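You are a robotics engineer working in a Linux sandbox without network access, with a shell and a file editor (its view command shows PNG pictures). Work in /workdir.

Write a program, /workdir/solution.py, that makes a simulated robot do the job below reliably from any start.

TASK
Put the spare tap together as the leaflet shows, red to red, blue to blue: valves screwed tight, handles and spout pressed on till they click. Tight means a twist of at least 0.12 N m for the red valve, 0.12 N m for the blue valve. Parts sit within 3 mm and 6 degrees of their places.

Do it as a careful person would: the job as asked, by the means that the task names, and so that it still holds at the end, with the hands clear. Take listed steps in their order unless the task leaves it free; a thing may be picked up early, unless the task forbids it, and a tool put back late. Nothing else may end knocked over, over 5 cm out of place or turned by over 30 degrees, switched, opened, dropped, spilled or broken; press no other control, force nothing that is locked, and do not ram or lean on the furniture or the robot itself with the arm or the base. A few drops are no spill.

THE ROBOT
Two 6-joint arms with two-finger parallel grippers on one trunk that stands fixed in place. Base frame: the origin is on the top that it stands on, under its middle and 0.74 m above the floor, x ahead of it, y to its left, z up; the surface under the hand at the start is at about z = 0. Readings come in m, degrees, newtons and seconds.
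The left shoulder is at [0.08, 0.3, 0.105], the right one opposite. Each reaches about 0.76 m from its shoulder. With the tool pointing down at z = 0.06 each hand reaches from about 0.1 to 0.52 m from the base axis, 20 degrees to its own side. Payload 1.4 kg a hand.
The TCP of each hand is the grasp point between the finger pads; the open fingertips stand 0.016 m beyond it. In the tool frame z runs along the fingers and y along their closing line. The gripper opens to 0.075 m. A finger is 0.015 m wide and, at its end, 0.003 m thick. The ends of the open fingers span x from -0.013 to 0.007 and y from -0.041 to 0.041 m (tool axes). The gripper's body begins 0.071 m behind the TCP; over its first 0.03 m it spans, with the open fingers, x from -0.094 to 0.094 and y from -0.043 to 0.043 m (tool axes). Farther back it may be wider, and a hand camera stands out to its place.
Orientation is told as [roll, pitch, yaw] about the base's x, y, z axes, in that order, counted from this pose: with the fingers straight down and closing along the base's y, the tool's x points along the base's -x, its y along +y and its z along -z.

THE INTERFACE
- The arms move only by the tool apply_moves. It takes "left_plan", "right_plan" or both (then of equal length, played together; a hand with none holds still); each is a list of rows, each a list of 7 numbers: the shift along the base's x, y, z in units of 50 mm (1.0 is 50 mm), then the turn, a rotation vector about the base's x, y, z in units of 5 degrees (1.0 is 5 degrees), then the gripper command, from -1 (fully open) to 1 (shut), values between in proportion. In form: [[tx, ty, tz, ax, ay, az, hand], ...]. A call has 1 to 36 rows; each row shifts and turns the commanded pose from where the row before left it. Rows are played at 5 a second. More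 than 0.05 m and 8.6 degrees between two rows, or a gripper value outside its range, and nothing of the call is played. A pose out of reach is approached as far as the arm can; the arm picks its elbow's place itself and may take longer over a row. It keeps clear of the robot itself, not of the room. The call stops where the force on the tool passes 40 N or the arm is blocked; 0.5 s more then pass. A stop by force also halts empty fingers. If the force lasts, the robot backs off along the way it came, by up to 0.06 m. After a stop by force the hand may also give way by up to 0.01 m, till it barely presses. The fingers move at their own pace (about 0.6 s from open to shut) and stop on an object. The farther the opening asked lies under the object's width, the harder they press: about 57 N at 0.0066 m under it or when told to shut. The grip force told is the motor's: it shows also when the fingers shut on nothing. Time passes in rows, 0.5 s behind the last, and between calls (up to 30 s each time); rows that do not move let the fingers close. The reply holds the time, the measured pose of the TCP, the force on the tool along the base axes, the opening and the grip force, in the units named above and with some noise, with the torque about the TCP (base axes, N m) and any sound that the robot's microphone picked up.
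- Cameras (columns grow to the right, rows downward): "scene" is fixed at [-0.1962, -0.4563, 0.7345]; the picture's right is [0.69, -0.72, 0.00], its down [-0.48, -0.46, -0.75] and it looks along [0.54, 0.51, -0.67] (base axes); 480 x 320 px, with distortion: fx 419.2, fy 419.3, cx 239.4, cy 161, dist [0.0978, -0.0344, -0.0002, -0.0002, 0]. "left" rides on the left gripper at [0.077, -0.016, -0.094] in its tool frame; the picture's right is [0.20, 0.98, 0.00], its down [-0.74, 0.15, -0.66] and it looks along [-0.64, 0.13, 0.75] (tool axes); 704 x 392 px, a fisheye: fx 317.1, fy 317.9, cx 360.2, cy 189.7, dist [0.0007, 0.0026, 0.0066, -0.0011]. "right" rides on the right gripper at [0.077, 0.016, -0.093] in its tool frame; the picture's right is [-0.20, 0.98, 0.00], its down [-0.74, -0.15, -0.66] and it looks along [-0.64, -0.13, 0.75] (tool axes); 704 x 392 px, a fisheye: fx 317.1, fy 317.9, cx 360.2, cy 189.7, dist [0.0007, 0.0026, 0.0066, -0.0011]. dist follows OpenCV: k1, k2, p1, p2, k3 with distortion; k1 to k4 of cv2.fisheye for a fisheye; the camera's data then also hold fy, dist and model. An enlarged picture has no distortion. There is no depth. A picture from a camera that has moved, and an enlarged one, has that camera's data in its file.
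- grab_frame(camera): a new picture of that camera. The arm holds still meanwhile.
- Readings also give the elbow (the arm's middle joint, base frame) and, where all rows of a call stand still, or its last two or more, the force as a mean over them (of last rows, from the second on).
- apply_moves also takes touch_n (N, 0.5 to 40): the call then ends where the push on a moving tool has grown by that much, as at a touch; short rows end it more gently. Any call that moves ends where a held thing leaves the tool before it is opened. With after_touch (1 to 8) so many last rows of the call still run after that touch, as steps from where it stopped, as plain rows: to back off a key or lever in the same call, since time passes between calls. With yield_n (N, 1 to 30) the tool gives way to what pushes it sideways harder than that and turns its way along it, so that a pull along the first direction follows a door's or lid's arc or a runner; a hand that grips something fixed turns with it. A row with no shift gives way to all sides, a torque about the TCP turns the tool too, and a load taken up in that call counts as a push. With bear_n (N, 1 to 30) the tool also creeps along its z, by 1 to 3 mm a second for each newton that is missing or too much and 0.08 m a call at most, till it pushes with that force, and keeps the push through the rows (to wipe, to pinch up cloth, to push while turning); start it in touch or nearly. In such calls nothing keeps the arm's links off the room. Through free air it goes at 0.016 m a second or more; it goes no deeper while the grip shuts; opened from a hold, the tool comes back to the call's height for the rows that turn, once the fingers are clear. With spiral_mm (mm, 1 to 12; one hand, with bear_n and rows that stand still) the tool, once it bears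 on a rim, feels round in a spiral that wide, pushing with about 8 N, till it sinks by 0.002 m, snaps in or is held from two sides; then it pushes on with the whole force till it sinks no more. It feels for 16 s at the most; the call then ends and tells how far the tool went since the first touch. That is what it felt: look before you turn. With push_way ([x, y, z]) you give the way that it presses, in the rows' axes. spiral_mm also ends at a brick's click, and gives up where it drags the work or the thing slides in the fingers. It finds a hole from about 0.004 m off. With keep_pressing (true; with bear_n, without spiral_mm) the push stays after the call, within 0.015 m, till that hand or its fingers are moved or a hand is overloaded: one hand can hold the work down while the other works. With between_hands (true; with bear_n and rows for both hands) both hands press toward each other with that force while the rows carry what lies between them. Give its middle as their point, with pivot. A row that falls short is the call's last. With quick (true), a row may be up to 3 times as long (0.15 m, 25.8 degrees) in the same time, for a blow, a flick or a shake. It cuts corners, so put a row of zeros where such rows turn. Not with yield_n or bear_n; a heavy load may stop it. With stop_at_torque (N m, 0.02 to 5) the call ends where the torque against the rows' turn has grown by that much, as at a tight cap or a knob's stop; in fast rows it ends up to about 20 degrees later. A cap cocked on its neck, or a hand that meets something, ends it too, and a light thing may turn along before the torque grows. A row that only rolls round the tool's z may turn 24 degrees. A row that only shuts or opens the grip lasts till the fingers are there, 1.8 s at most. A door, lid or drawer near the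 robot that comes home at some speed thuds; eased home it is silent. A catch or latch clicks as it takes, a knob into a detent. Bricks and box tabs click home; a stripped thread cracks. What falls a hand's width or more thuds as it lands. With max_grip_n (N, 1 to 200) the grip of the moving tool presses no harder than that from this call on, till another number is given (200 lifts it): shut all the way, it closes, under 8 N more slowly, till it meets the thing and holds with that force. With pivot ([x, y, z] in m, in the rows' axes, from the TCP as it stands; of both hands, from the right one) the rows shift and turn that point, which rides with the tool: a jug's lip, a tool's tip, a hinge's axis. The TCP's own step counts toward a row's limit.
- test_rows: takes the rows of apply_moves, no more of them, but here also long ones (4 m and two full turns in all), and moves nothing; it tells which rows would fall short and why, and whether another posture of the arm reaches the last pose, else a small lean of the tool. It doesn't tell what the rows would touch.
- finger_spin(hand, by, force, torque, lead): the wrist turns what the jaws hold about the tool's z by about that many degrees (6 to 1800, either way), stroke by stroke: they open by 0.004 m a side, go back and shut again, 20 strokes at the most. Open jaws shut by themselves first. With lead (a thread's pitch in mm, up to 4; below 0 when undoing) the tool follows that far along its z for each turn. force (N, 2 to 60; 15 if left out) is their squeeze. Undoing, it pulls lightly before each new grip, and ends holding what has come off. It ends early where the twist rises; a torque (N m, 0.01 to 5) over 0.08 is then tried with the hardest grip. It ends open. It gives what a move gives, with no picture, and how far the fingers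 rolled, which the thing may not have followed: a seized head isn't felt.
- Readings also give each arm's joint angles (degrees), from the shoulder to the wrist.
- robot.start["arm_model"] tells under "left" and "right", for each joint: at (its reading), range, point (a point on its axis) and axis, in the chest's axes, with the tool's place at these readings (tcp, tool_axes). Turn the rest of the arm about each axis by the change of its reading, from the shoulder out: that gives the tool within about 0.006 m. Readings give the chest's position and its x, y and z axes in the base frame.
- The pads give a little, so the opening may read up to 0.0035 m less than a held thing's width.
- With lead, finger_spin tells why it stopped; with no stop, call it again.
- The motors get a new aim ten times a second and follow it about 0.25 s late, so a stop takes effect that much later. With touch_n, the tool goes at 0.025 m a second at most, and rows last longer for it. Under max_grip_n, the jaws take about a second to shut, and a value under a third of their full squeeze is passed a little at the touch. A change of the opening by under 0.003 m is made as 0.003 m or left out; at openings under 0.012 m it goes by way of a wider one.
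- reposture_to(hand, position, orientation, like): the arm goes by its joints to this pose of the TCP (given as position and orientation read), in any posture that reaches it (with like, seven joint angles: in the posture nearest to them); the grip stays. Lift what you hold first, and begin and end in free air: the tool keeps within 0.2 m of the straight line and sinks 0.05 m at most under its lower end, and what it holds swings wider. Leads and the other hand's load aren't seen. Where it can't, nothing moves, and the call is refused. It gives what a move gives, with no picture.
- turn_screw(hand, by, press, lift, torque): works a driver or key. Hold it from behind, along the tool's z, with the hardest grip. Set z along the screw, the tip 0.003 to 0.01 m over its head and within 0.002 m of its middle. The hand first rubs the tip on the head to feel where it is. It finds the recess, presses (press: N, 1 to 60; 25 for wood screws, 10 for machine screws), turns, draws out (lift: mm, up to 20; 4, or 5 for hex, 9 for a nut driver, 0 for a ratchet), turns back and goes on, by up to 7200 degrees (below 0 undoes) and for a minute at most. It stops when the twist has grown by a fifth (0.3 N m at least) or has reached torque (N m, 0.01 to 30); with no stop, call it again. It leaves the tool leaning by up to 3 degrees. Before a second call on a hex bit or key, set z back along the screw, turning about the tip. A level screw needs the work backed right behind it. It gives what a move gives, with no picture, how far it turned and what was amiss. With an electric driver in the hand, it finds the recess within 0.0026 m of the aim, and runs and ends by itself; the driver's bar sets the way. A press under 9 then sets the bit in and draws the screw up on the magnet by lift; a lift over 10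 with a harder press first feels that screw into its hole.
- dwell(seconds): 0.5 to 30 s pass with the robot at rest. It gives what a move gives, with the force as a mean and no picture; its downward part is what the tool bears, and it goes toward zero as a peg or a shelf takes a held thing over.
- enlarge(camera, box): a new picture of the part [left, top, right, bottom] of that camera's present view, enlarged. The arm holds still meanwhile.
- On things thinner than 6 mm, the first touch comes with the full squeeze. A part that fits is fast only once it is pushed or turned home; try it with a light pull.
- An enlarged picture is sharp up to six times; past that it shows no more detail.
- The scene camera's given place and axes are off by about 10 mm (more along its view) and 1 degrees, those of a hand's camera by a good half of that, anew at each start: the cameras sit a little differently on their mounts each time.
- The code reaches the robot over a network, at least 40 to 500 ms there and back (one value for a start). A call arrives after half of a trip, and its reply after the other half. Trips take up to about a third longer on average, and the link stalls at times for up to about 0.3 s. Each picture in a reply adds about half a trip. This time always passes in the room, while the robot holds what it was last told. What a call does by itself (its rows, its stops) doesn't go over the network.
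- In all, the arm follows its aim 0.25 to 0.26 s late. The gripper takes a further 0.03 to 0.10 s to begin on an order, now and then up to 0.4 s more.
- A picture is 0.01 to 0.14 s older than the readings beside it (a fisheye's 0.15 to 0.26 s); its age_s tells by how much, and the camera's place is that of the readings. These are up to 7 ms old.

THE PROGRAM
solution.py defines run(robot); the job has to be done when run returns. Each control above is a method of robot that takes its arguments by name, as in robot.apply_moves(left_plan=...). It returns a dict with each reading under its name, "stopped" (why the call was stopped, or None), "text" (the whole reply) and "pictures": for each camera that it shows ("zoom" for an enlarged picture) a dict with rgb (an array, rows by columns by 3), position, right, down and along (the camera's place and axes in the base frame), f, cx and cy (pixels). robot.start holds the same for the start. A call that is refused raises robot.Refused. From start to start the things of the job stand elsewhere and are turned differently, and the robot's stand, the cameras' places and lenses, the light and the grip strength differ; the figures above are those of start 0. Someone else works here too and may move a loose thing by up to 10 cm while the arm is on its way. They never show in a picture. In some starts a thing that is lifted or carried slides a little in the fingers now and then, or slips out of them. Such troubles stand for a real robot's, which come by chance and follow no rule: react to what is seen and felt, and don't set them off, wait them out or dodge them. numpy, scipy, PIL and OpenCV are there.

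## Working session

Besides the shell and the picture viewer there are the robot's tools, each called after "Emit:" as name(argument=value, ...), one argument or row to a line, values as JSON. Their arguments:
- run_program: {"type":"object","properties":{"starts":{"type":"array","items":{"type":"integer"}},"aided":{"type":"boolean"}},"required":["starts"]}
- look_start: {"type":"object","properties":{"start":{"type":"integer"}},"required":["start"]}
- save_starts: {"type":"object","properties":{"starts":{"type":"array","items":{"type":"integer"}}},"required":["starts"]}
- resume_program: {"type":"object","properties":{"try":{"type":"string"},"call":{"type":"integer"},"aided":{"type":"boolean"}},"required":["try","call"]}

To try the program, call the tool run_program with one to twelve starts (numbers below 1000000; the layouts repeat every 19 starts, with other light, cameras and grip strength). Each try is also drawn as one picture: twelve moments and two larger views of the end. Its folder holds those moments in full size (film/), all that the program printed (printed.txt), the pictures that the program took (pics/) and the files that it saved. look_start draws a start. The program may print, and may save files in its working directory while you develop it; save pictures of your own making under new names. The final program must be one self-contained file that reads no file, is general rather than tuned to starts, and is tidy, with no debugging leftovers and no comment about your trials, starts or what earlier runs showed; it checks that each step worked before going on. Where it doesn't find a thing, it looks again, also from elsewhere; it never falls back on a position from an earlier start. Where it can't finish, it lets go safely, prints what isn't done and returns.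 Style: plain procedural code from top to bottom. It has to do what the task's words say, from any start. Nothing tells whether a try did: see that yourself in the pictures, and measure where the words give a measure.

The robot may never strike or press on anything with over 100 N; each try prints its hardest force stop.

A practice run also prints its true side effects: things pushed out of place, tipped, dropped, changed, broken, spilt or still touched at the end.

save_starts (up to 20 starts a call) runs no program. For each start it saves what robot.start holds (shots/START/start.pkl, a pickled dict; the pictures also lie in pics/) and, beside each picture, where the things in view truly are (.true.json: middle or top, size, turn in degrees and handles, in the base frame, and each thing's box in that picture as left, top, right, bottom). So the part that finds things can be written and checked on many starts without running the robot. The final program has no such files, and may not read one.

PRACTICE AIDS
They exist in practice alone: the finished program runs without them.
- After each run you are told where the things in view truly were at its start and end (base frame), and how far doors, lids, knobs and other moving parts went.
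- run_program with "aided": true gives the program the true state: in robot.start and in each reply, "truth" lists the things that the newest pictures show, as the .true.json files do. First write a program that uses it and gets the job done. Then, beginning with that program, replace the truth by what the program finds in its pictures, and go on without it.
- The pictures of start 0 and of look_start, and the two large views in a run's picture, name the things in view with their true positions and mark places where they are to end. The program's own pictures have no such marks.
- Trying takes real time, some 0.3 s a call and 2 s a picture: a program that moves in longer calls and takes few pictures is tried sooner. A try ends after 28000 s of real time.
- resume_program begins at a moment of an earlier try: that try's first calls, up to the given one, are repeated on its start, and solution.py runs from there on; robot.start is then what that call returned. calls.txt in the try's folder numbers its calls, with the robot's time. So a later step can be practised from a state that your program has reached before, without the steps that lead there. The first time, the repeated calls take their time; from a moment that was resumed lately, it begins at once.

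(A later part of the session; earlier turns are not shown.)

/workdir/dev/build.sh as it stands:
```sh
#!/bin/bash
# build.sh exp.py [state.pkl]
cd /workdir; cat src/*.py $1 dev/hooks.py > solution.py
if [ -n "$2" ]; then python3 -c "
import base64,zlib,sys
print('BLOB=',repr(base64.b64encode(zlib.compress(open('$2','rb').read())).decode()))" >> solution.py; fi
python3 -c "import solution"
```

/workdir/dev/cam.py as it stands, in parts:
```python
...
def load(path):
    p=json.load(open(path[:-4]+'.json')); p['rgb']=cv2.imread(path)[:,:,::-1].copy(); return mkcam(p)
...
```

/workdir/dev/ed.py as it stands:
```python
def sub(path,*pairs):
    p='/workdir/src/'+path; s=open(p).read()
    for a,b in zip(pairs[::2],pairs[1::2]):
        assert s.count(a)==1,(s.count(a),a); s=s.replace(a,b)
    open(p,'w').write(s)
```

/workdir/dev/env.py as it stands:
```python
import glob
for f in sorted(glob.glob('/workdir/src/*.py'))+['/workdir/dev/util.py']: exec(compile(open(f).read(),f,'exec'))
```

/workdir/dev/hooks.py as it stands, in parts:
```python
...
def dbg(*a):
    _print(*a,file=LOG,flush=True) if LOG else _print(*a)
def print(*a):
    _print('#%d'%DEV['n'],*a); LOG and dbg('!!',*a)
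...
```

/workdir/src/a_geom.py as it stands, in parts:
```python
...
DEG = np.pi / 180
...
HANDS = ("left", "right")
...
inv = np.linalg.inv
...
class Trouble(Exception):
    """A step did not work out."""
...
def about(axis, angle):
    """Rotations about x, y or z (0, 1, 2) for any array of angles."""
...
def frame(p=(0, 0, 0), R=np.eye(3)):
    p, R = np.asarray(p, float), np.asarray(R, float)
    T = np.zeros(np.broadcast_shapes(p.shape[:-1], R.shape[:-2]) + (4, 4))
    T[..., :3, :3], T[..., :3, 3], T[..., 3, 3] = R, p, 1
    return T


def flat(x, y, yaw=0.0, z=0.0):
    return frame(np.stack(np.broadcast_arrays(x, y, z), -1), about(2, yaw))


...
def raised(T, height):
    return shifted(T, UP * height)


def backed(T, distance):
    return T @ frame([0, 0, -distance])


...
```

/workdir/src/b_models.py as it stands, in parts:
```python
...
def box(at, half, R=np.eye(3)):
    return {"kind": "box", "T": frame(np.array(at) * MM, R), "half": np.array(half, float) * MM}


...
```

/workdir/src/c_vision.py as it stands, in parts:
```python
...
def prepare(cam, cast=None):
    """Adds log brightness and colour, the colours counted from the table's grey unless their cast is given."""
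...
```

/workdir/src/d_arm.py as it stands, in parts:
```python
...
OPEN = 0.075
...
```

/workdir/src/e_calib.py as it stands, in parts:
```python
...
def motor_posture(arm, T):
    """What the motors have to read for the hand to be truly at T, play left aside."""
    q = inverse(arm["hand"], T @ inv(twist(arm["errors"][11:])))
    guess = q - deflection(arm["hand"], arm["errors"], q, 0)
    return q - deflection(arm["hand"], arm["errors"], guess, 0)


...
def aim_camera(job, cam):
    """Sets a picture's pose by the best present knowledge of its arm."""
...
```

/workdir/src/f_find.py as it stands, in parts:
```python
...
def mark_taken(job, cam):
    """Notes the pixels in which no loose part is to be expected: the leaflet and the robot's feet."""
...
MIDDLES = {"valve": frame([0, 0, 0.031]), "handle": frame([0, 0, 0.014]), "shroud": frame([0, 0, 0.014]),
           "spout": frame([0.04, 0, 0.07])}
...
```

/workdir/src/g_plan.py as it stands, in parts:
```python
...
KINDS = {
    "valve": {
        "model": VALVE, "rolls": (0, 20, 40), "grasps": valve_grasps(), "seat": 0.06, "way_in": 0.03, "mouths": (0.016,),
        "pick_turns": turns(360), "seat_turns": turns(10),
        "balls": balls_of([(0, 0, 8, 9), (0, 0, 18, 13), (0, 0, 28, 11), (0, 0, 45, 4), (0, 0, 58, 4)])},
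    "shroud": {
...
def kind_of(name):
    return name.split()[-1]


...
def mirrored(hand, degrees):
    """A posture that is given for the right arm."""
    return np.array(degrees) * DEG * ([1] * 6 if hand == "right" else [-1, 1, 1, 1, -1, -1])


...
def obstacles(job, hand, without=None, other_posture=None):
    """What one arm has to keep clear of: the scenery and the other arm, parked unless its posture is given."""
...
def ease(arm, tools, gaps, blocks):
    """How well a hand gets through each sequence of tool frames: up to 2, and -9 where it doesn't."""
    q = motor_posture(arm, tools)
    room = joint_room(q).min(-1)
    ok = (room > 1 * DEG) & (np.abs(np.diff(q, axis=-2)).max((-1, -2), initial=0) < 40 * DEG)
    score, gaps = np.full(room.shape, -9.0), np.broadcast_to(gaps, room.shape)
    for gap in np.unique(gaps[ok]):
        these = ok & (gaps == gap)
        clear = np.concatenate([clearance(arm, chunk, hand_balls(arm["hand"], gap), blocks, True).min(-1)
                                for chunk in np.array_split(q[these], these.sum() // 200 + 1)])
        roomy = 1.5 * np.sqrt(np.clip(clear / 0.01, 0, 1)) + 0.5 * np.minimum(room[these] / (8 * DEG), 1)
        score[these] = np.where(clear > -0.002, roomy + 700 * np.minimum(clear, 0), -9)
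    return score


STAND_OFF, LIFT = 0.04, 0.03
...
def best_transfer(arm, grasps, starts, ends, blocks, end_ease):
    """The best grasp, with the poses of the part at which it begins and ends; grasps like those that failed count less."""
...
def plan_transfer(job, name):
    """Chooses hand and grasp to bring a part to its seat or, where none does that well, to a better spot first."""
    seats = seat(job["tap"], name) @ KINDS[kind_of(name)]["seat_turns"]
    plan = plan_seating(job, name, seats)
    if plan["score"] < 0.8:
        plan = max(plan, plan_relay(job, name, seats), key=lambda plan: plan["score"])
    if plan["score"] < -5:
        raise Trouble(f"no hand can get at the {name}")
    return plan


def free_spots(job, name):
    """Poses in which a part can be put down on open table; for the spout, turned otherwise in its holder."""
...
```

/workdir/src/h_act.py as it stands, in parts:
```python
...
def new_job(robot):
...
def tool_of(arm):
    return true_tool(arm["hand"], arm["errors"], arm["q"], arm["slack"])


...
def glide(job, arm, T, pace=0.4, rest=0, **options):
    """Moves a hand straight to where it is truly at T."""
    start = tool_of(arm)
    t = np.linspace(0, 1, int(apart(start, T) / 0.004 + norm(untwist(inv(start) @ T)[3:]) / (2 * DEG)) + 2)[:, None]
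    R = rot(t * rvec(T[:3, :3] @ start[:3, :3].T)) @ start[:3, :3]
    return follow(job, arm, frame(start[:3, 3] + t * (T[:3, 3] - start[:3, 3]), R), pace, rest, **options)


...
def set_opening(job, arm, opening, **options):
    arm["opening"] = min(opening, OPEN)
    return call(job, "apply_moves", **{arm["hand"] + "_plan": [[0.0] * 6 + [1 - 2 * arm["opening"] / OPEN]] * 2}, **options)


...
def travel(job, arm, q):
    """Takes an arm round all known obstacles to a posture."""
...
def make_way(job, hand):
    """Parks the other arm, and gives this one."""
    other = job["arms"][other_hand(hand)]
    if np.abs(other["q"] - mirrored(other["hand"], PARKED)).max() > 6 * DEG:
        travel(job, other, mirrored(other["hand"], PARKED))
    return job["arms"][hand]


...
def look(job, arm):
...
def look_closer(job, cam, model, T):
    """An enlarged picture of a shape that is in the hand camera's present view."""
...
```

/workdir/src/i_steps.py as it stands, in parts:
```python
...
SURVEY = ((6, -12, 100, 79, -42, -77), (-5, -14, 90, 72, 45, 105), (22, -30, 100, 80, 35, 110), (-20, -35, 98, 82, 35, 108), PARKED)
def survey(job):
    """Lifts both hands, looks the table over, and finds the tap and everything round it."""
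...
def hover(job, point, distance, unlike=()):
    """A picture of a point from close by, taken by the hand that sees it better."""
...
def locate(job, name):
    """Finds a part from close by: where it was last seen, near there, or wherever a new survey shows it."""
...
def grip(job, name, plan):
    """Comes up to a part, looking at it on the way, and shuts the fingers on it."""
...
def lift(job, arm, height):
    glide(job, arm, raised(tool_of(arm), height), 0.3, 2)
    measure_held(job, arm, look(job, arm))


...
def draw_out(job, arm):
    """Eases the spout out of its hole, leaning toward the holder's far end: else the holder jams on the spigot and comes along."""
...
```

```bash
cd /workdir && python3 - <<'E'
exec(open('dev/ed.py').read())
sub('g_plan.py',"clear > -0.002, roomy + 700","clear > -0.004, roomy + 700",'''plan["score"] < -5:
        raise Trouble(f"no hand can get at''','''plan["score"] < -6:
        raise Trouble(f"no hand can get at''')
E
cat > dev/exp10.py <<'E'


def slim(cam): return {k:cam[k] for k in('rgb','f','c','fisheye','dist','hand','q','slack','gap','T','tool','cast') if k in cam}
def toss(job,name,tilt,rng,on_board=False):
    kind=kind_of(name); locate(job,name); plans=[]
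    for z in (.05,.07,.1,.14):
        spots=free_spots(job,'red shroud'); spots=spots[rng.choice(len(spots),40)]
        if on_board: spots=job['tap']@flat(rng.choice([-.035,.035],40),rng.uniform(-.05,.05,40),rng.uniform(0,6.3,40),.03)
        spots=raised(spots,z+.04*(kind=='spout'))@frame(R=about(0 if kind=='spout' else 1,tilt*DEG)@about(2,-45*DEG*(kind=='handle')))@inv(MIDDLES[kind])
        for hand,arm in job['arms'].items():
            blocks=obstacles(job,hand,name)
            plans.append(best_transfer(arm,KINDS[kind]['grasps'],job['parts'][name]@KINDS[kind]['pick_turns'],spots,blocks,lambda g:ease(arm,(spots[:,None]@g['tool'])[...,None,:,:],g['opening'],blocks)))
        plan=max(plans,key=lambda p:p['score'])
        if plan['score']>-.5: break
    dbg('toss',name,tilt,z,plan['score'])
    if plan['score']<-3: return
    arm=grip(job,name,plan)
    if name=='spout': draw_out(job,arm)
    lift(job,arm,LIFT)
    travel(job,arm,motor_posture(arm,plan['end']@plan['tool']))
    arm['load']=None; job['parts'][name]=flat(*(plan['end']@MIDDLES[kind])[:2,3]) if name!='spout' else plan['end']; set_opening(job,arm,OPEN)
    glide(job,arm,raised(backed(tool_of(arm),.03),.03))
def run(robot):
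    job=new_job(robot); survey(job); rng=np.random.default_rng(int(abs(job['tap'][1,3])*1e5))
    tilts=[(95,150),(150,60),(60,150),(150,95)][rng.integers(4)]+[(65,150),(150,80),(110,55)][rng.integers(3)]
    for k,(name,tilt) in enumerate(zip(['red shroud','blue shroud','red handle','blue handle','red valve','spout'],tilts+(20,rng.choice([-60,60])))):
        try: toss(job,name,tilt,rng,on_board=k==4 or (k<4 and rng.random()<.25))
        except Trouble as e:
            print(name,e)
            for arm in job['arms'].values():
                if arm['load']: arm['load']=None; set_opening(job,arm,OPEN)
    cams=[]; truth={}
    for hand,posture in product(HANDS,SURVEY):
        arm=make_way(job,hand); arm['opening']=OPEN; travel(job,arm,mirrored(hand,posture)); cams.append(slim(look(job,arm)))
        for t in DEV['truth']: truth[t['name'],tuple(np.round(t['centre'],2))]=t
    near=[]
    for t in truth.values():
        if t['name'] in('valve shroud','red cross handle','blue cross handle','red valve','swan spout'):
            first=()
            for _ in range(2):
                try:
                    cam=hover(job,np.array(t['centre']),.28 if 'spout' in t['name'] else .2,first); first=[cam['T'][:3,3]]
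                    zoom=look_closer(job,cam,[box((0,0,0),[70 if 'spout' in t['name'] else 22]*3)],frame(t['centre']))
                    near.append((t,slim(cam),slim(zoom)))
                except Trouble as e: print(e)
    pickle.dump(({k:v for k,v in job.items() if k!='robot'},cams,near,list(truth.values())),open('odd.pkl','wb'))
E
dev/build.sh dev/exp10.py
```

```text
(no output)
```

Emit:
run_program(
  starts=[12,15,16,18],
  aided=true,
)

```text
start 12: the program ran to its end; ended at 360 s after 192 calls; force stops 0; side effects: none; picture: runs/026_start12/film.png
truly, at the start (base frame, m): valve shroud middle [0.185, 0.18, 0.014], turned -124.0 degrees; valve shroud middle [0.238, 0.391, 0.014], turned -12.0 degrees; red valve middle [0.292, -0.236, 0.013], turned -96.0 degrees; red cross handle middle [0.359, 0.479, 0.014], turned 2.0 degrees; blue valve middle [0.383, 0.052, 0.011], turned -180.0 degrees; blue cross handle middle [0.365, 0.394, 0.014], turned 92.0 degrees; swan spout middle [0.321, -0.053, 0.089], turned -90.0 degrees; valve holder middle [0.377, -0.123, 0.014], turned -86.0 degrees; flow knob middle [0.23, 0.68, 0.011], turned -90.0 degrees; hose connector middle [0.32, 0.68, 0.036], turned -90.0 degrees; spout holder middle [0.36, 0.68, 0.013], turned -90.0 degrees; filter housing middle [0.235, 0.785, 0.051], turned -90.0 degrees; filter housing middle [0.33, 0.785, 0.051], turned -90.0 degrees; filter housing middle [0.425, 0.785, 0.051], turned -90.0 degrees
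truly, at the end (base frame, m): valve shroud middle [0.185, 0.18, 0.014], turned -124.0 degrees; valve shroud middle [0.116, 0.241, 0.014], turned -47.0 degrees; red valve middle [0.166, 0.292, 0.011], turned 4.0 degrees; red cross handle middle [0.359, 0.479, 0.014], turned 2.0 degrees; blue valve middle [0.383, 0.052, 0.011], turned -180.0 degrees; blue cross handle middle [0.287, 0.43, 0.014], turned 57.0 degrees; swan spout middle [0.289, -0.127, 0.012], turned -133.0 degrees; valve holder middle [0.377, -0.124, 0.014], turned -86.0 degrees; filter spout middle [0.387, 0.648, 0.085], turned -30.0 degrees; hose connector middle [0.32, 0.68, 0.036], turned -90.0 degrees; flow knob middle [0.23, 0.68, 0.011], turned -90.0 degrees; spout holder middle [0.36, 0.68, 0.013], turned -90.0 degrees
#64 blue handle the left arm was stopped on its way: stopped in row 9 (left hand): the held thing left the tool; the commanded pose is now the measured one
#173 the left arm didn't get where it should

start 15: the program ran to its end; ended at 391 s after 184 calls; force stops 0; side effects: none; picture: runs/026_start15/film.png
truly, at the start (base frame, m): valve shroud middle [0.362, 0.208, 0.014], turned -123.0 degrees; valve shroud middle [0.132, 0.523, 0.014], turned 50.0 degrees; red valve middle [0.384, -0.004, 0.013], turned -114.0 degrees; blue valve middle [0.299, 0.006, 0.013], turned -175.0 degrees; blue cross handle middle [0.122, 0.169, 0.014], turned 129.0 degrees; swan spout middle [0.255, -0.092, 0.089], turned -119.0 degrees; tap leaflet middle [0.531, 0.195, 0.133], turned -90.0 degrees; valve holder middle [0.271, -0.18, 0.014], turned -115.0 degrees; filter spout middle [0.337, 0.598, 0.085], turned -30.0 degrees; spout holder middle [0.31,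 0.63, 0.013], turned -90.0 degrees; hose connector middle [0.27, 0.63, 0.036], turned -90.0 degrees; flow knob middle [0.18, 0.63, 0.011], turned -90.0 degrees; filter housing middle [0.375, 0.735, 0.051], turned -90.0 degrees
truly, at the end (base frame, m): valve shroud middle [0.362, 0.208, 0.014], turned -123.0 degrees; valve shroud middle [0.171, 0.124, 0.02], turned -95.0 degrees; red valve middle [0.386, -0.018, 0.011], turned -39.0 degrees; red cross handle middle [0.158, 0.401, 0.014], turned -57.0 degrees; blue valve middle [0.299, 0.006, 0.013], turned -175.0 degrees; blue cross handle middle [0.122, 0.169, 0.014], turned 129.0 degrees; swan spout middle [0.352, 0.384, 0.012], turned 80.0 degrees; filter spout middle [0.337, 0.598, 0.085], turned -30.0 degrees; hose connector middle [0.27, 0.63, 0.036], turned -90.0 degrees; spout holder middle [0.31, 0.63, 0.013], turned -90.0 degrees; flow knob middle [0.18, 0.63, 0.011], turned -90.0 degrees; tap leaflet middle [0.531, 0.195, 0.133], turned -90.0 degrees; filter housing middle [0.28, 0.735, 0.051], turned -90.0 degrees; filter housing middle [0.375, 0.735, 0.051], turned -90.0 degrees; valve holder middle [0.27, -0.181, 0.014], turned -115.0 degrees
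#63 blue handle the right hand met something
#80 red valve the red valve has slipped from the fingers

start 16: the program ran to its end; ended at 399 s after 213 calls; force stops 0; side effects: none; picture: runs/026_start16/film.png
truly, at the start (base frame, m): valve shroud middle [0.261, 0.433, 0.014], turned -162.0 degrees; valve shroud middle [0.446, 0.483, 0.014], turned -99.0 degrees; red valve middle [0.211, 0.087, 0.013], turned 51.0 degrees; red cross handle middle [0.427, 0.187, 0.014], turned -24.0 degrees; blue valve middle [0.445, -0.107, 0.011], turned 177.0 degrees; blue cross handle middle [0.238, 0.336, 0.014], turned -71.0 degrees; swan spout middle [0.3, -0.09, 0.089], turned -106.0 degrees; flow knob middle [0.23, 0.63, 0.011], turned -90.0 degrees; valve holder middle [0.335, -0.173, 0.014], turned -102.0 degrees; filter spout middle [0.387, 0.598, 0.085], turned -30.0 degrees; spout holder middle [0.36, 0.63, 0.013], turned -90.0 degrees; filter housing middle [0.235, 0.735, 0.051], turned -90.0 degrees; filter housing middle [0.33, 0.735, 0.051], turned -90.0 degrees; filter housing middle [0.425, 0.735, 0.051], turned -90.0 degrees
truly, at the end (base frame, m): valve shroud middle [0.261, 0.433, 0.014], turned -162.0 degrees; valve shroud middle [0.367, 0.423, 0.014], turned -150.0 degrees; red valve middle [0.182, 0.115, 0.011], turned 73.0 degrees; red cross handle middle [0.159, 0.183, 0.014], turned -109.0 degrees; blue valve middle [0.444, -0.109, 0.011], turned -177.0 degrees; blue cross handle middle [0.238, 0.336, 0.014], turned -71.0 degrees; swan spout middle [0.392, -0.032, 0.028], turned 42.0 degrees; tap leaflet middle [0.604, 0.12, 0.133], turned -93.0 degrees; valve holder middle [0.335, -0.174, 0.014], turned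 -102.0 degrees
#90 blue handle the blue handle is nowhere to be seen
#155 spout the left arm was stopped on its way: stopped in row 9 (left hand): the held thing left the tool; the commanded pose is now the measured one

start 18: the program ran to its end; ended at 434 s after 212 calls; force stops 0; side effects: none; picture: runs/026_start18/film.png
truly, at the start (base frame, m): valve shroud middle [0.212, 0.147, 0.014], turned 160.0 degrees; valve shroud middle [0.459, 0.337, 0.014], turned -51.0 degrees; red valve middle [0.474, -0.215, 0.013], turned -9.0 degrees; red cross handle middle [0.395, 0.083, 0.014], turned 74.0 degrees; blue cross handle middle [0.11, 0.011, 0.014], turned 101.0 degrees; swan spout middle [0.223, -0.197, 0.089], turned -95.0 degrees; valve holder middle [0.274, -0.271, 0.014], turned -91.0 degrees; filter spout middle [0.387, 0.448, 0.085], turned -30.0 degrees; spout holder middle [0.36, 0.48, 0.013], turned -90.0 degrees; hose connector middle [0.32, 0.48, 0.036], turned -90.0 degrees; flow knob middle [0.23, 0.48, 0.011], turned -90.0 degrees; filter housing middle [0.425, 0.585, 0.051], turned -90.0 degrees; filter housing middle [0.33, 0.585, 0.051], turned -90.0 degrees; filter housing middle [0.235, 0.585, 0.051], turned -90.0 degrees; tap leaflet middle [0.609, -0.039, 0.133], turned -90.0 degrees
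truly, at the end (base frame, m): valve shroud middle [0.342, 0.189, 0.019], turned -26.0 degrees; valve shroud middle [0.459, 0.337, 0.014], turned -51.0 degrees; red valve middle [0.13, 0.047, 0.011], turned 128.0 degrees; red cross handle middle [0.038, 0.076, 0.014], turned 26.0 degrees; blue valve middle [0.446, -0.429, 0.011], turned -157.0 degrees; blue cross handle middle [0.189, -0.304, 0.014], turned -140.0 degrees; swan spout middle [0.347, 0.254, 0.021], turned 69.0 degrees; filter spout middle [0.387, 0.448, 0.085], turned -30.0 degrees; hose connector middle [0.32, 0.48, 0.036], turned -90.0 degrees; spout holder middle [0.36, 0.48, 0.013], turned -90.0 degrees; valve holder middle [0.274, -0.271, 0.014], turned -91.0 degrees; filter housing middle [0.235, 0.585, 0.051], turned -90.0 degrees; filter housing middle [0.425, 0.585, 0.051], turned -90.0 degrees; tap leaflet middle [0.609, -0.039, 0.133], turned -90.0 degrees
#63 red handle the left arm was stopped on its way: stopped in row 24 (left hand): the arm was blocked (forearm on something outside); the commanded pose is now the measured one
```

```bash
cd /workdir && cat > dev/odd.py <<'E'
exec(open('dev/env.py').read())
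def odd(run):
    job,cams,near,truth=pickle.load(open(f'/workdir/runs/{run}/odd.pkl','rb'))
    for c in cams+[c for n in near for c in n[1:]]:
        prepare(c,c['cast']); aim_camera(job,c); mark_taken(job,c)
    return job,cams,near,truth
RUNS=sorted(d.split('/')[-2] for d in glob.glob('/workdir/runs/*/odd.pkl'))
def bright(im): return np.clip(im[:,:,::-1]*(110/max(np.median(im),40))**.6,0,255).astype(np.uint8)
def tile(ims,cols):
    ims=ims+[ims[0]*0]*(-len(ims)%cols); cv2.imwrite('/workdir/v/a.jpg',np.vstack([np.hstack(ims[i:i+cols]) for i in range(0,len(ims),cols)]))
E
cat > dev/t38.py <<'E'
exec(open('dev/odd.py').read())
ims=[]
for r in RUNS:
    job,cams,near,truth=odd(r)
    for i,(t,c,z) in enumerate(near):
        if i and near[i-1][0] is t: continue
        ims.append(cv2.putText(cv2.resize(bright(z['rgb']),(230,230),interpolation=cv2.INTER_AREA),f"{r[-2:]}.{i} z{t['centre'][2]*1e3:.0f}",(4,16),0,.55,(0,255,255),1))
tile(ims,6)
E
python3 dev/t38.py; for s in 12 15 16 18; do grep "toss\|#" runs/026_start$s/log.txt | cut -c1-210 | sed 's/; the commanded.*//'; done
```

```text
   #1 left {} F [-1.1, 0.1, 0.1] gap 0.0749 | left hand out of reach, approached as far as the arm can: row 5 (row 5: joint 4 at its end (1 is at the shoulder); short by 0.018 m and 5.0 degrees)
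toss red shroud 150 0.14 -6.8
toss blue shroud 95 0.05 0.2555438676639332
toss red handle 150 0.14 -6.8
toss blue handle 80 0.05 1.2653061224489797
   #64 left {} F [0.4, 0.5, 0.4] gap 0.0 | stopped in row 9 (left hand): the held thing left the tool
toss red valve 20 0.05 1.998181818181818
toss spout 60 0.05 1.9222222222222223
   #172 left {} F [0.6, 0.2, 0.2] gap 0.0749 | left hand out of reach, approached as far as the arm can: row 4 (row 4: the arm would meet the robot's body; short by 0.006 m and 5.0 degrees)
   #173 left {} F [0.0, 0.2, 0.4] gap 0.0749 | left hand out of reach, approached as far as the arm can: row 1 (row 1: the arm would meet the robot's body; short by 0.006 m and 5.0 degrees)
toss red shroud 150 0.14 -6.8
toss blue shroud 60 0.05 1.9183673469387754
toss red handle 150 0.14 -6.8
toss blue handle 80 0.05 0.6253063640209375
   #55 right {} F [-0.4, -2.3, 0.4] gap 0.0559 | right hand out of reach, approached as far as the arm can: row 2 (row 2: the arm would meet the robot's body; short by 0.004 m and 1.0 degrees)
   #61 right {} F [-1.3, -0.5, 0.0] gap 0.0559 | right hand out of reach, approached as far as the arm can: row 1 (row 1: the arm would meet the robot's body; short by 0.01 m and 0.0 degrees)
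toss red valve 20 0.05 1.8582804062788538
   #79 left {} F [0.4, 0.5, -0.3] gap 0.0 | stopped in row 5 (left hand): the held thing left the tool
toss spout -60 0.05 1.9222222222222223
   #117 left {} F [1.1, -1.1, -1.8] gap 0.017 | left hand out of reach, approached as far as the arm can: row 1 (row 1: joint 4 at its end (1 is at the shoulder); short by 0.012 m and 1.0 degrees)
   #120 left {} F [-0.9, 1.5, -2.6] gap 0.017 | left hand out of reach, approached as far as the arm can: row 3 (row 3: joint 4 at its end (1 is at the shoulder); short by 0.023 m and 3.0 degrees)
   #123 left {} F [-1.9, 0.2, -1.1] gap 0.0744 | left hand out of reach, approached as far as the arm can: row 4 (row 4: joint 4 at its end (1 is at the shoulder); short by 0.006 m and 0.0 degrees)
   #1 left {} F [0.4, -0.3, 0.2] gap 0.0749 | left hand out of reach, approached as far as the arm can: row 4 (row 4: joint 4 at its end (1 is at the shoulder); short by 0.027 m and 7.0 degrees)
toss red shroud 60 0.05 1.9183673469387754
toss blue shroud 150 0.14 -6.8
toss red handle 65 0.05 1.9183673469387754
toss red valve 20 0.05 1.8052645528711209
   #113 left {} F [0.0, 0.2, 0.0] gap 0.0749 | left hand out of reach, approached as far as the arm can: row 3 (row 3: the arm would meet the robot's body; short by 0.012 m and 0.0 degrees)
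toss spout -60 0.05 1.8718663060052942
   #152 left {} F [-1.2, 0.6, -2.1] gap 0.0167 | left hand out of reach, approached as far as the arm can: row 3 (row 3: joint 4 at its end (1 is at the shoulder); short by 0.005 m and 0.0 degrees)
   #155 left {} F [2.6, -0.6, 0.5] gap 0.0 | stopped in row 9 (left hand): the held thing left the tool
toss red shroud 60 0.05 1.9183673469387754
   #39 left {} F [1.8, -1.1, 0.0] gap 0.075 | left hand out of reach, approached as far as the arm can: row 4 (row 4: joint 4 at its end (1 is at the shoulder); short by 0.013 m and 0.0 degrees)
toss blue shroud 150 0.14 -6.8
toss red handle 110 0.1 1.236957181156464
   #63 left {} F [1.1, -0.7, 0.0] gap 0.0269 | the left forearm leant on something, up to 12 N stops so far: 1 stopped in row 24 (left hand): the arm was blocked (forearm on something outside)
   #64 left {} F [-0.2, -0.3, 0.0] gap 0.075 | stops so far: 1
   #65 left {} F [-1.0, 0.2, 0.2] gap 0.075 | stops so far: 1
toss blue handle 55 0.05 1.9183673469387754
   #68 left {} F [0.7, 0.6, 0.1] gap 0.075 | stops so far: 1
   #69 right {} F [-0.4, 0.5, -0.3] gap 0.056 | stops so far: 1
   #70 right {} F [0.3, 0.2, 0.9] gap 0.056 | stops so far: 1
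   #71 right {} F [-0.9, -1.3, 0.9] gap 0.056 | stops so far: 1
   #74 right {} F [0.1, 0.7, 0.5] gap 0.056 | stops so far: 1
   #75 right {} F [0.4, 0.8, -0.8] gap 0.056 | stops so far: 1
   #78 right {} F [-0.8, 0.1, 0.4] gap 0.056 | stops so far: 1
   #79 right {} F [-0.5, 0.0, 0.7] gap 0.056 | stops so far: 1
   #80 right {'max_grip_n': 200} F [0.3, -0.4, 4.3] gap 0.0266 | stops so far: 1
   #81 right {} F [0.7, -0.4, -1.7] gap 0.0266 | stops so far: 1
   #84 right {} F [0.1, 0.9, -1.3] gap 0.0263 | right hand out of reach, approached as far as the arm can: row 17 (row 17: the arm would meet the robot's body; short by 0.004 m and 6.0 degrees) stops so far: 1
   #85 right {} F [1.8, 9.7, 5.8] gap 0.0742 | stops so far: 1
   #86 right {} F [0.6, -0.3, -1.2] gap 0.075 | the right forearm leant on something, up to 14 N stops so far: 1
   #87 right {} F [-0.3, 0.3, -0.4] gap 0.075 | the right forearm leant on something, up to 13 N stops so far: 1
toss red valve 20 0.07 0.7529888819908975
   #90 right {} F [0.2, 0.6, 0.8] gap 0.0409 | stops so far: 1
   #91 right {} F [-0.3, 0.3, 0.6] gap 0.0409 | stops so far: 1
   #94 right {} F [0.5, -1.1, 0.6] gap 0.0409 | stops so far: 1
   #95 right {} F [0.3, 0.0, 0.2] gap 0.0409 | stops so far: 1
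   #96 right {} F [-2.1, 0.6, -0.1] gap 0.0409 | stops so far: 1
   #97 right {} F [0.0, 0.1, -0.2] gap 0.0409 | stops so far: 1
   #100 right {} F [-0.7, -0.5, -0.8] gap 0.0409 | stops so far: 1
   #101 right {} F [-0.3, 0.1, 1.9] gap 0.0409 | stops so far: 1
   #102 right {} F [2.2, -0.6, 6.2] gap 0.0409 | stops so far: 1
   #103 right {} F [-1.1, 0.3, 5.0] gap 0.0409 | stops so far: 1
   #104 right {'max_grip_n': 200} F [-1.2, -1.0, 5.1] gap 0.0232 | stops so far: 1
   #105 right {} F [0.7, 0.1, 0.1] gap 0.0232 | stops so far: 1
   #108 right {} F [-0.2, 0.1, 0.5] gap 0.023 | stops so far: 1
   #109 right {} F [-0.3, -0.1, -1.0] gap 0.0748 | stops so far: 1
   #110 right {} F [0.0, -1.3, -0.3] gap 0.0748 | stops so far: 1
   #111 right {} F [0.2, 1.2, 0.1] gap 0.0748 | stops so far: 1
   #112 left {} F [-0.3, -0.8, 0.2] gap 0.075 | stops so far: 1
toss spout 60 0.05 1.9222222222222223
   #115 left {} F [-1.3, 0.9, -0.2] gap 0.075 | stops so far: 1
   #116 right {} F [-0.1, -0.3, 1.3] gap 0.0456 | stops so far: 1
   #117 right {} F [1.0, 0.0, 0.2] gap 0.0456 | stops so far: 1
   #120 right {} F [-0.2, 0.3, -0.3] gap 0.0456 | stops so far: 1
   #123 right {} F [-0.4, 0.2, -0.4] gap 0.0456 | stops so far: 1
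   #124 right {} F [-0.1, 0.4, -0.4] gap 0.0456 | stops so far: 1
   #125 right {'max_grip_n': 200} F [0.6, 0.5, 0.1] gap 0.0171 | stops so far: 1
   #128 right {} F [-0.9, 0.0, -1.4] gap 0.0171 | stops so far: 1
   #129 right {} F [-0.1, 0.5, -2.9] gap 0.0171 | stops so far: 1
   #130 right {} F [-0.5, -0.2, -2.7] gap 0.0171 | stops so far: 1
   #131 right {} F [0.2, 0.4, -2.2] gap 0.0171 | stops so far: 1
   #132 right {} F [0.0, 0.0, -1.9] gap 0.0171 | stops so far: 1
   #133 right {} F [1.1, 0.7, -1.0] gap 0.0171 | stops so far: 1
   #134 right {} F [-0.6, 0.2, -2.2] gap 0.0171 | stops so far: 1
   #136 right {} F [-0.8, -0.5, -1.0] gap 0.0171 | stops so far: 1
   #137 right {} F [0.2, 0.7, -1.5] gap 0.0171 | stops so far: 1
   #138 right {} F [0.4, -0.2, -0.9] gap 0.0171 | stops so far: 1
   #139 right {} F [0.0, -0.5, -1.1] gap 0.0171 | stops so far: 1
   #140 right {} F [-0.3, -0.1, -2.0] gap 0.0171 | stops so far: 1
   #141 right {} F [0.0, 0.7, -2.1] gap 0.0171 | stops so far: 1
   #142 right {} F [0.1, 0.8, -2.4] gap 0.0171 | stops so far: 1
   #144 right {} F [-0.9, 0.3, -0.9] gap 0.0171 | stops so far: 1
   #147 right {} F [-0.9, -1.9, -1.5] gap 0.0171 | stops so far: 1
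   #148 right {} F [-0.6, -1.2, -0.2] gap 0.075 | stops so far: 1
   #149 right {} F [0.4, 0.2, -0.5] gap 0.075 | stops so far: 1
   #150 right {} F [0.1, -0.6, 0.0] gap 0.075 | stops so far: 1
   #151 right {} F [0.2, 1.2, 0.7] gap 0.075 | stops so far: 1
   #152 left {} F [-0.4, 0.5, -0.8] gap 0.075 | stops so far: 1
   #153 left {} F [-0.8, 0.0, -1.5] gap 0.075 | stops so far: 1
   #155 left {} F [-1.1, -0.3, 0.3] gap 0.075 | stops so far: 1
   #157 left {} F [0.6, 0.8, 0.5] gap 0.075 | stops so far: 1
   #159 left {} F [-0.1, 1.1, 0.6] gap 0.075 | stops so far: 1
   #161 left {} F [0.8, -0.3, 0.5] gap 0.075 | stops so far: 1
   #163 right {} F [0.3, -0.1, -0.1] gap 0.075 | stops so far: 1
   #164 right {} F [0.3, 0.0, -0.8] gap 0.075 | stops so far: 1
   #166 right {} F [-0.6, 0.9, 0.4] gap 0.075 | stops so far: 1
   #168 right {} F [0.1, -0.5, 0.8] gap 0.075 | stops so far: 1
   #170 right {} F [0.0, -0.7, -1.2] gap 0.075 | stops so far: 1
   #172 right {} F [0.5, 0.6, 1.0] gap 0.075 | stops so far: 1
   #174 right {} F [-0.5, -1.2, 0.2] gap 0.075 | stops so far: 1
   #177 right {} F [0.7, 1.8, -0.1] gap 0.075 | stops so far: 1
   #180 right {} F [0.3, -0.4, -0.1] gap 0.075 | stops so far: 1
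   #181 left {} F [-0.1, 0.0, 0.0] gap 0.075 | stops so far: 1
   #184 left {} F [0.5, 0.1, 0.8] gap 0.075 | stops so far: 1
   #187 left {} F [0.2, 0.1, 0.5] gap 0.075 | stops so far: 1
   #190 left {} F [0.2, -0.3, 0.0] gap 0.075 | stops so far: 1
   #193 left {} F [0.2, -0.3, 0.3] gap 0.075 | stops so far: 1
   #196 left {} F [0.4, 0.7, -0.7] gap 0.075 | stops so far: 1
   #199 left {} F [0.7, 0.6, -0.5] gap 0.075 | stops so far: 1
   #200 right {} F [-0.8, -0.3, 0.3] gap 0.075 | stops so far: 1
   #203 right {} F [0.6, 0.1, 0.0] gap 0.075 | stops so far: 1
   #206 right {} F [0.3, -0.9, 0.3] gap 0.075 | stops so far: 1
   #207 left {} F [-0.4, 0.4, -1.1] gap 0.075 | stops so far: 1
   #210 left {} F [0.9, -0.6, -0.1] gap 0.075 | stops so far: 1
```

View /workdir/v/a.jpg

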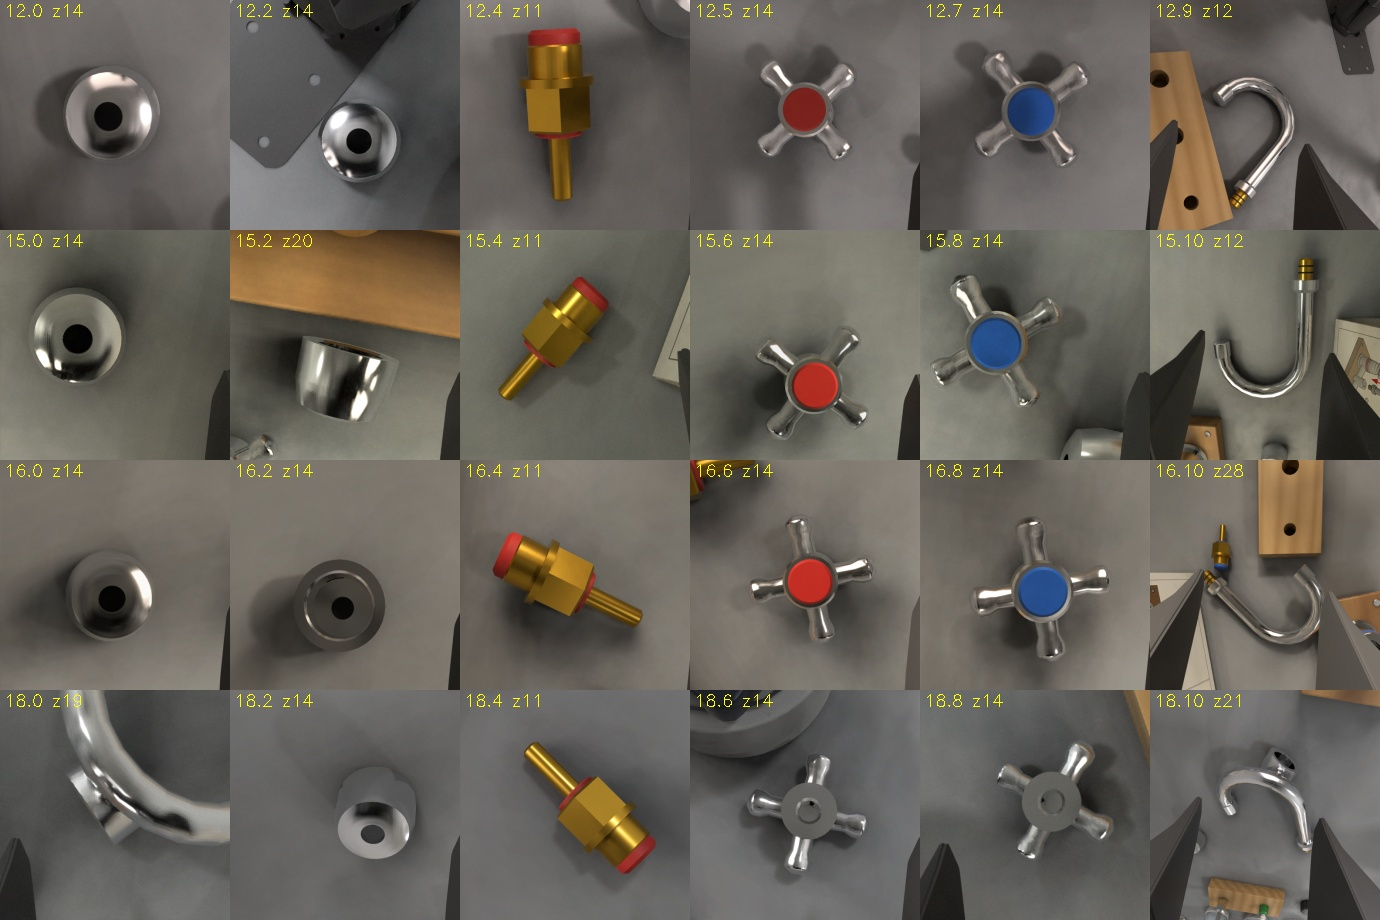

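```bash
cd /workdir && wc -l src/*.py dev/*.py | tail -80
```

```text
   147 src/a_geom.py
   113 src/b_models.py
    28 src/b_parts.py
   203 src/c_vision.py
   208 src/d_arm.py
   134 src/e_calib.py
   184 src/f_find.py
   316 src/g_plan.py
   211 src/h_act.py
   525 src/i_steps.py
    44 dev/base.py
  2080 dev/best_024.py
  2115 dev/best_025.py
    28 dev/cam.py
     5 dev/ed.py
     2 dev/env.py
    25 dev/exp1.py
    46 dev/exp10.py
    12 dev/exp2.py
    21 dev/exp3.py
    27 dev/exp4.py
    20 dev/exp5.py
    15 dev/exp6.py
     8 dev/exp7.py
    26 dev/exp8.py
    19 dev/exp9.py
   141 dev/fit.py
    46 dev/hooks.py
    17 dev/mini.py
    18 dev/mont.py
    10 dev/odd.py
    56 dev/old_parts.py
     8 dev/run_survey.py
    14 dev/sheet.py
    10 dev/t1.py
    31 dev/t10.py
    20 dev/t11.py
     7 dev/t12.py
     9 dev/t13.py
    11 dev/t14.py
    20 dev/t15.py
    16 dev/t16.py
    18 dev/t17.py
    37 dev/t18.py
    16 dev/t19.py
    29 dev/t2.py
    24 dev/t20.py
    42 dev/t21.py
    25 dev/t22.py
    15 dev/t23.py
    22 dev/t24.py
    22 dev/t25.py
    18 dev/t26.py
    17 dev/t27.py
     8 dev/t28.py
    12 dev/t29.py
    17 dev/t3.py
    12 dev/t30.py
    11 dev/t31.py
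    26 dev/t32.py
    11 dev/t33.py
    27 dev/t34.py
     9 dev/t35.py
    14 dev/t36.py
    12 dev/t37.py
     8 dev/t38.py
    15 dev/t4.py
    36 dev/t5.py
    23 dev/t6.py
    12 dev/t7.py
    11 dev/t8.py
    26 dev/t9.py
    81 dev/util.py
  7652 total
```

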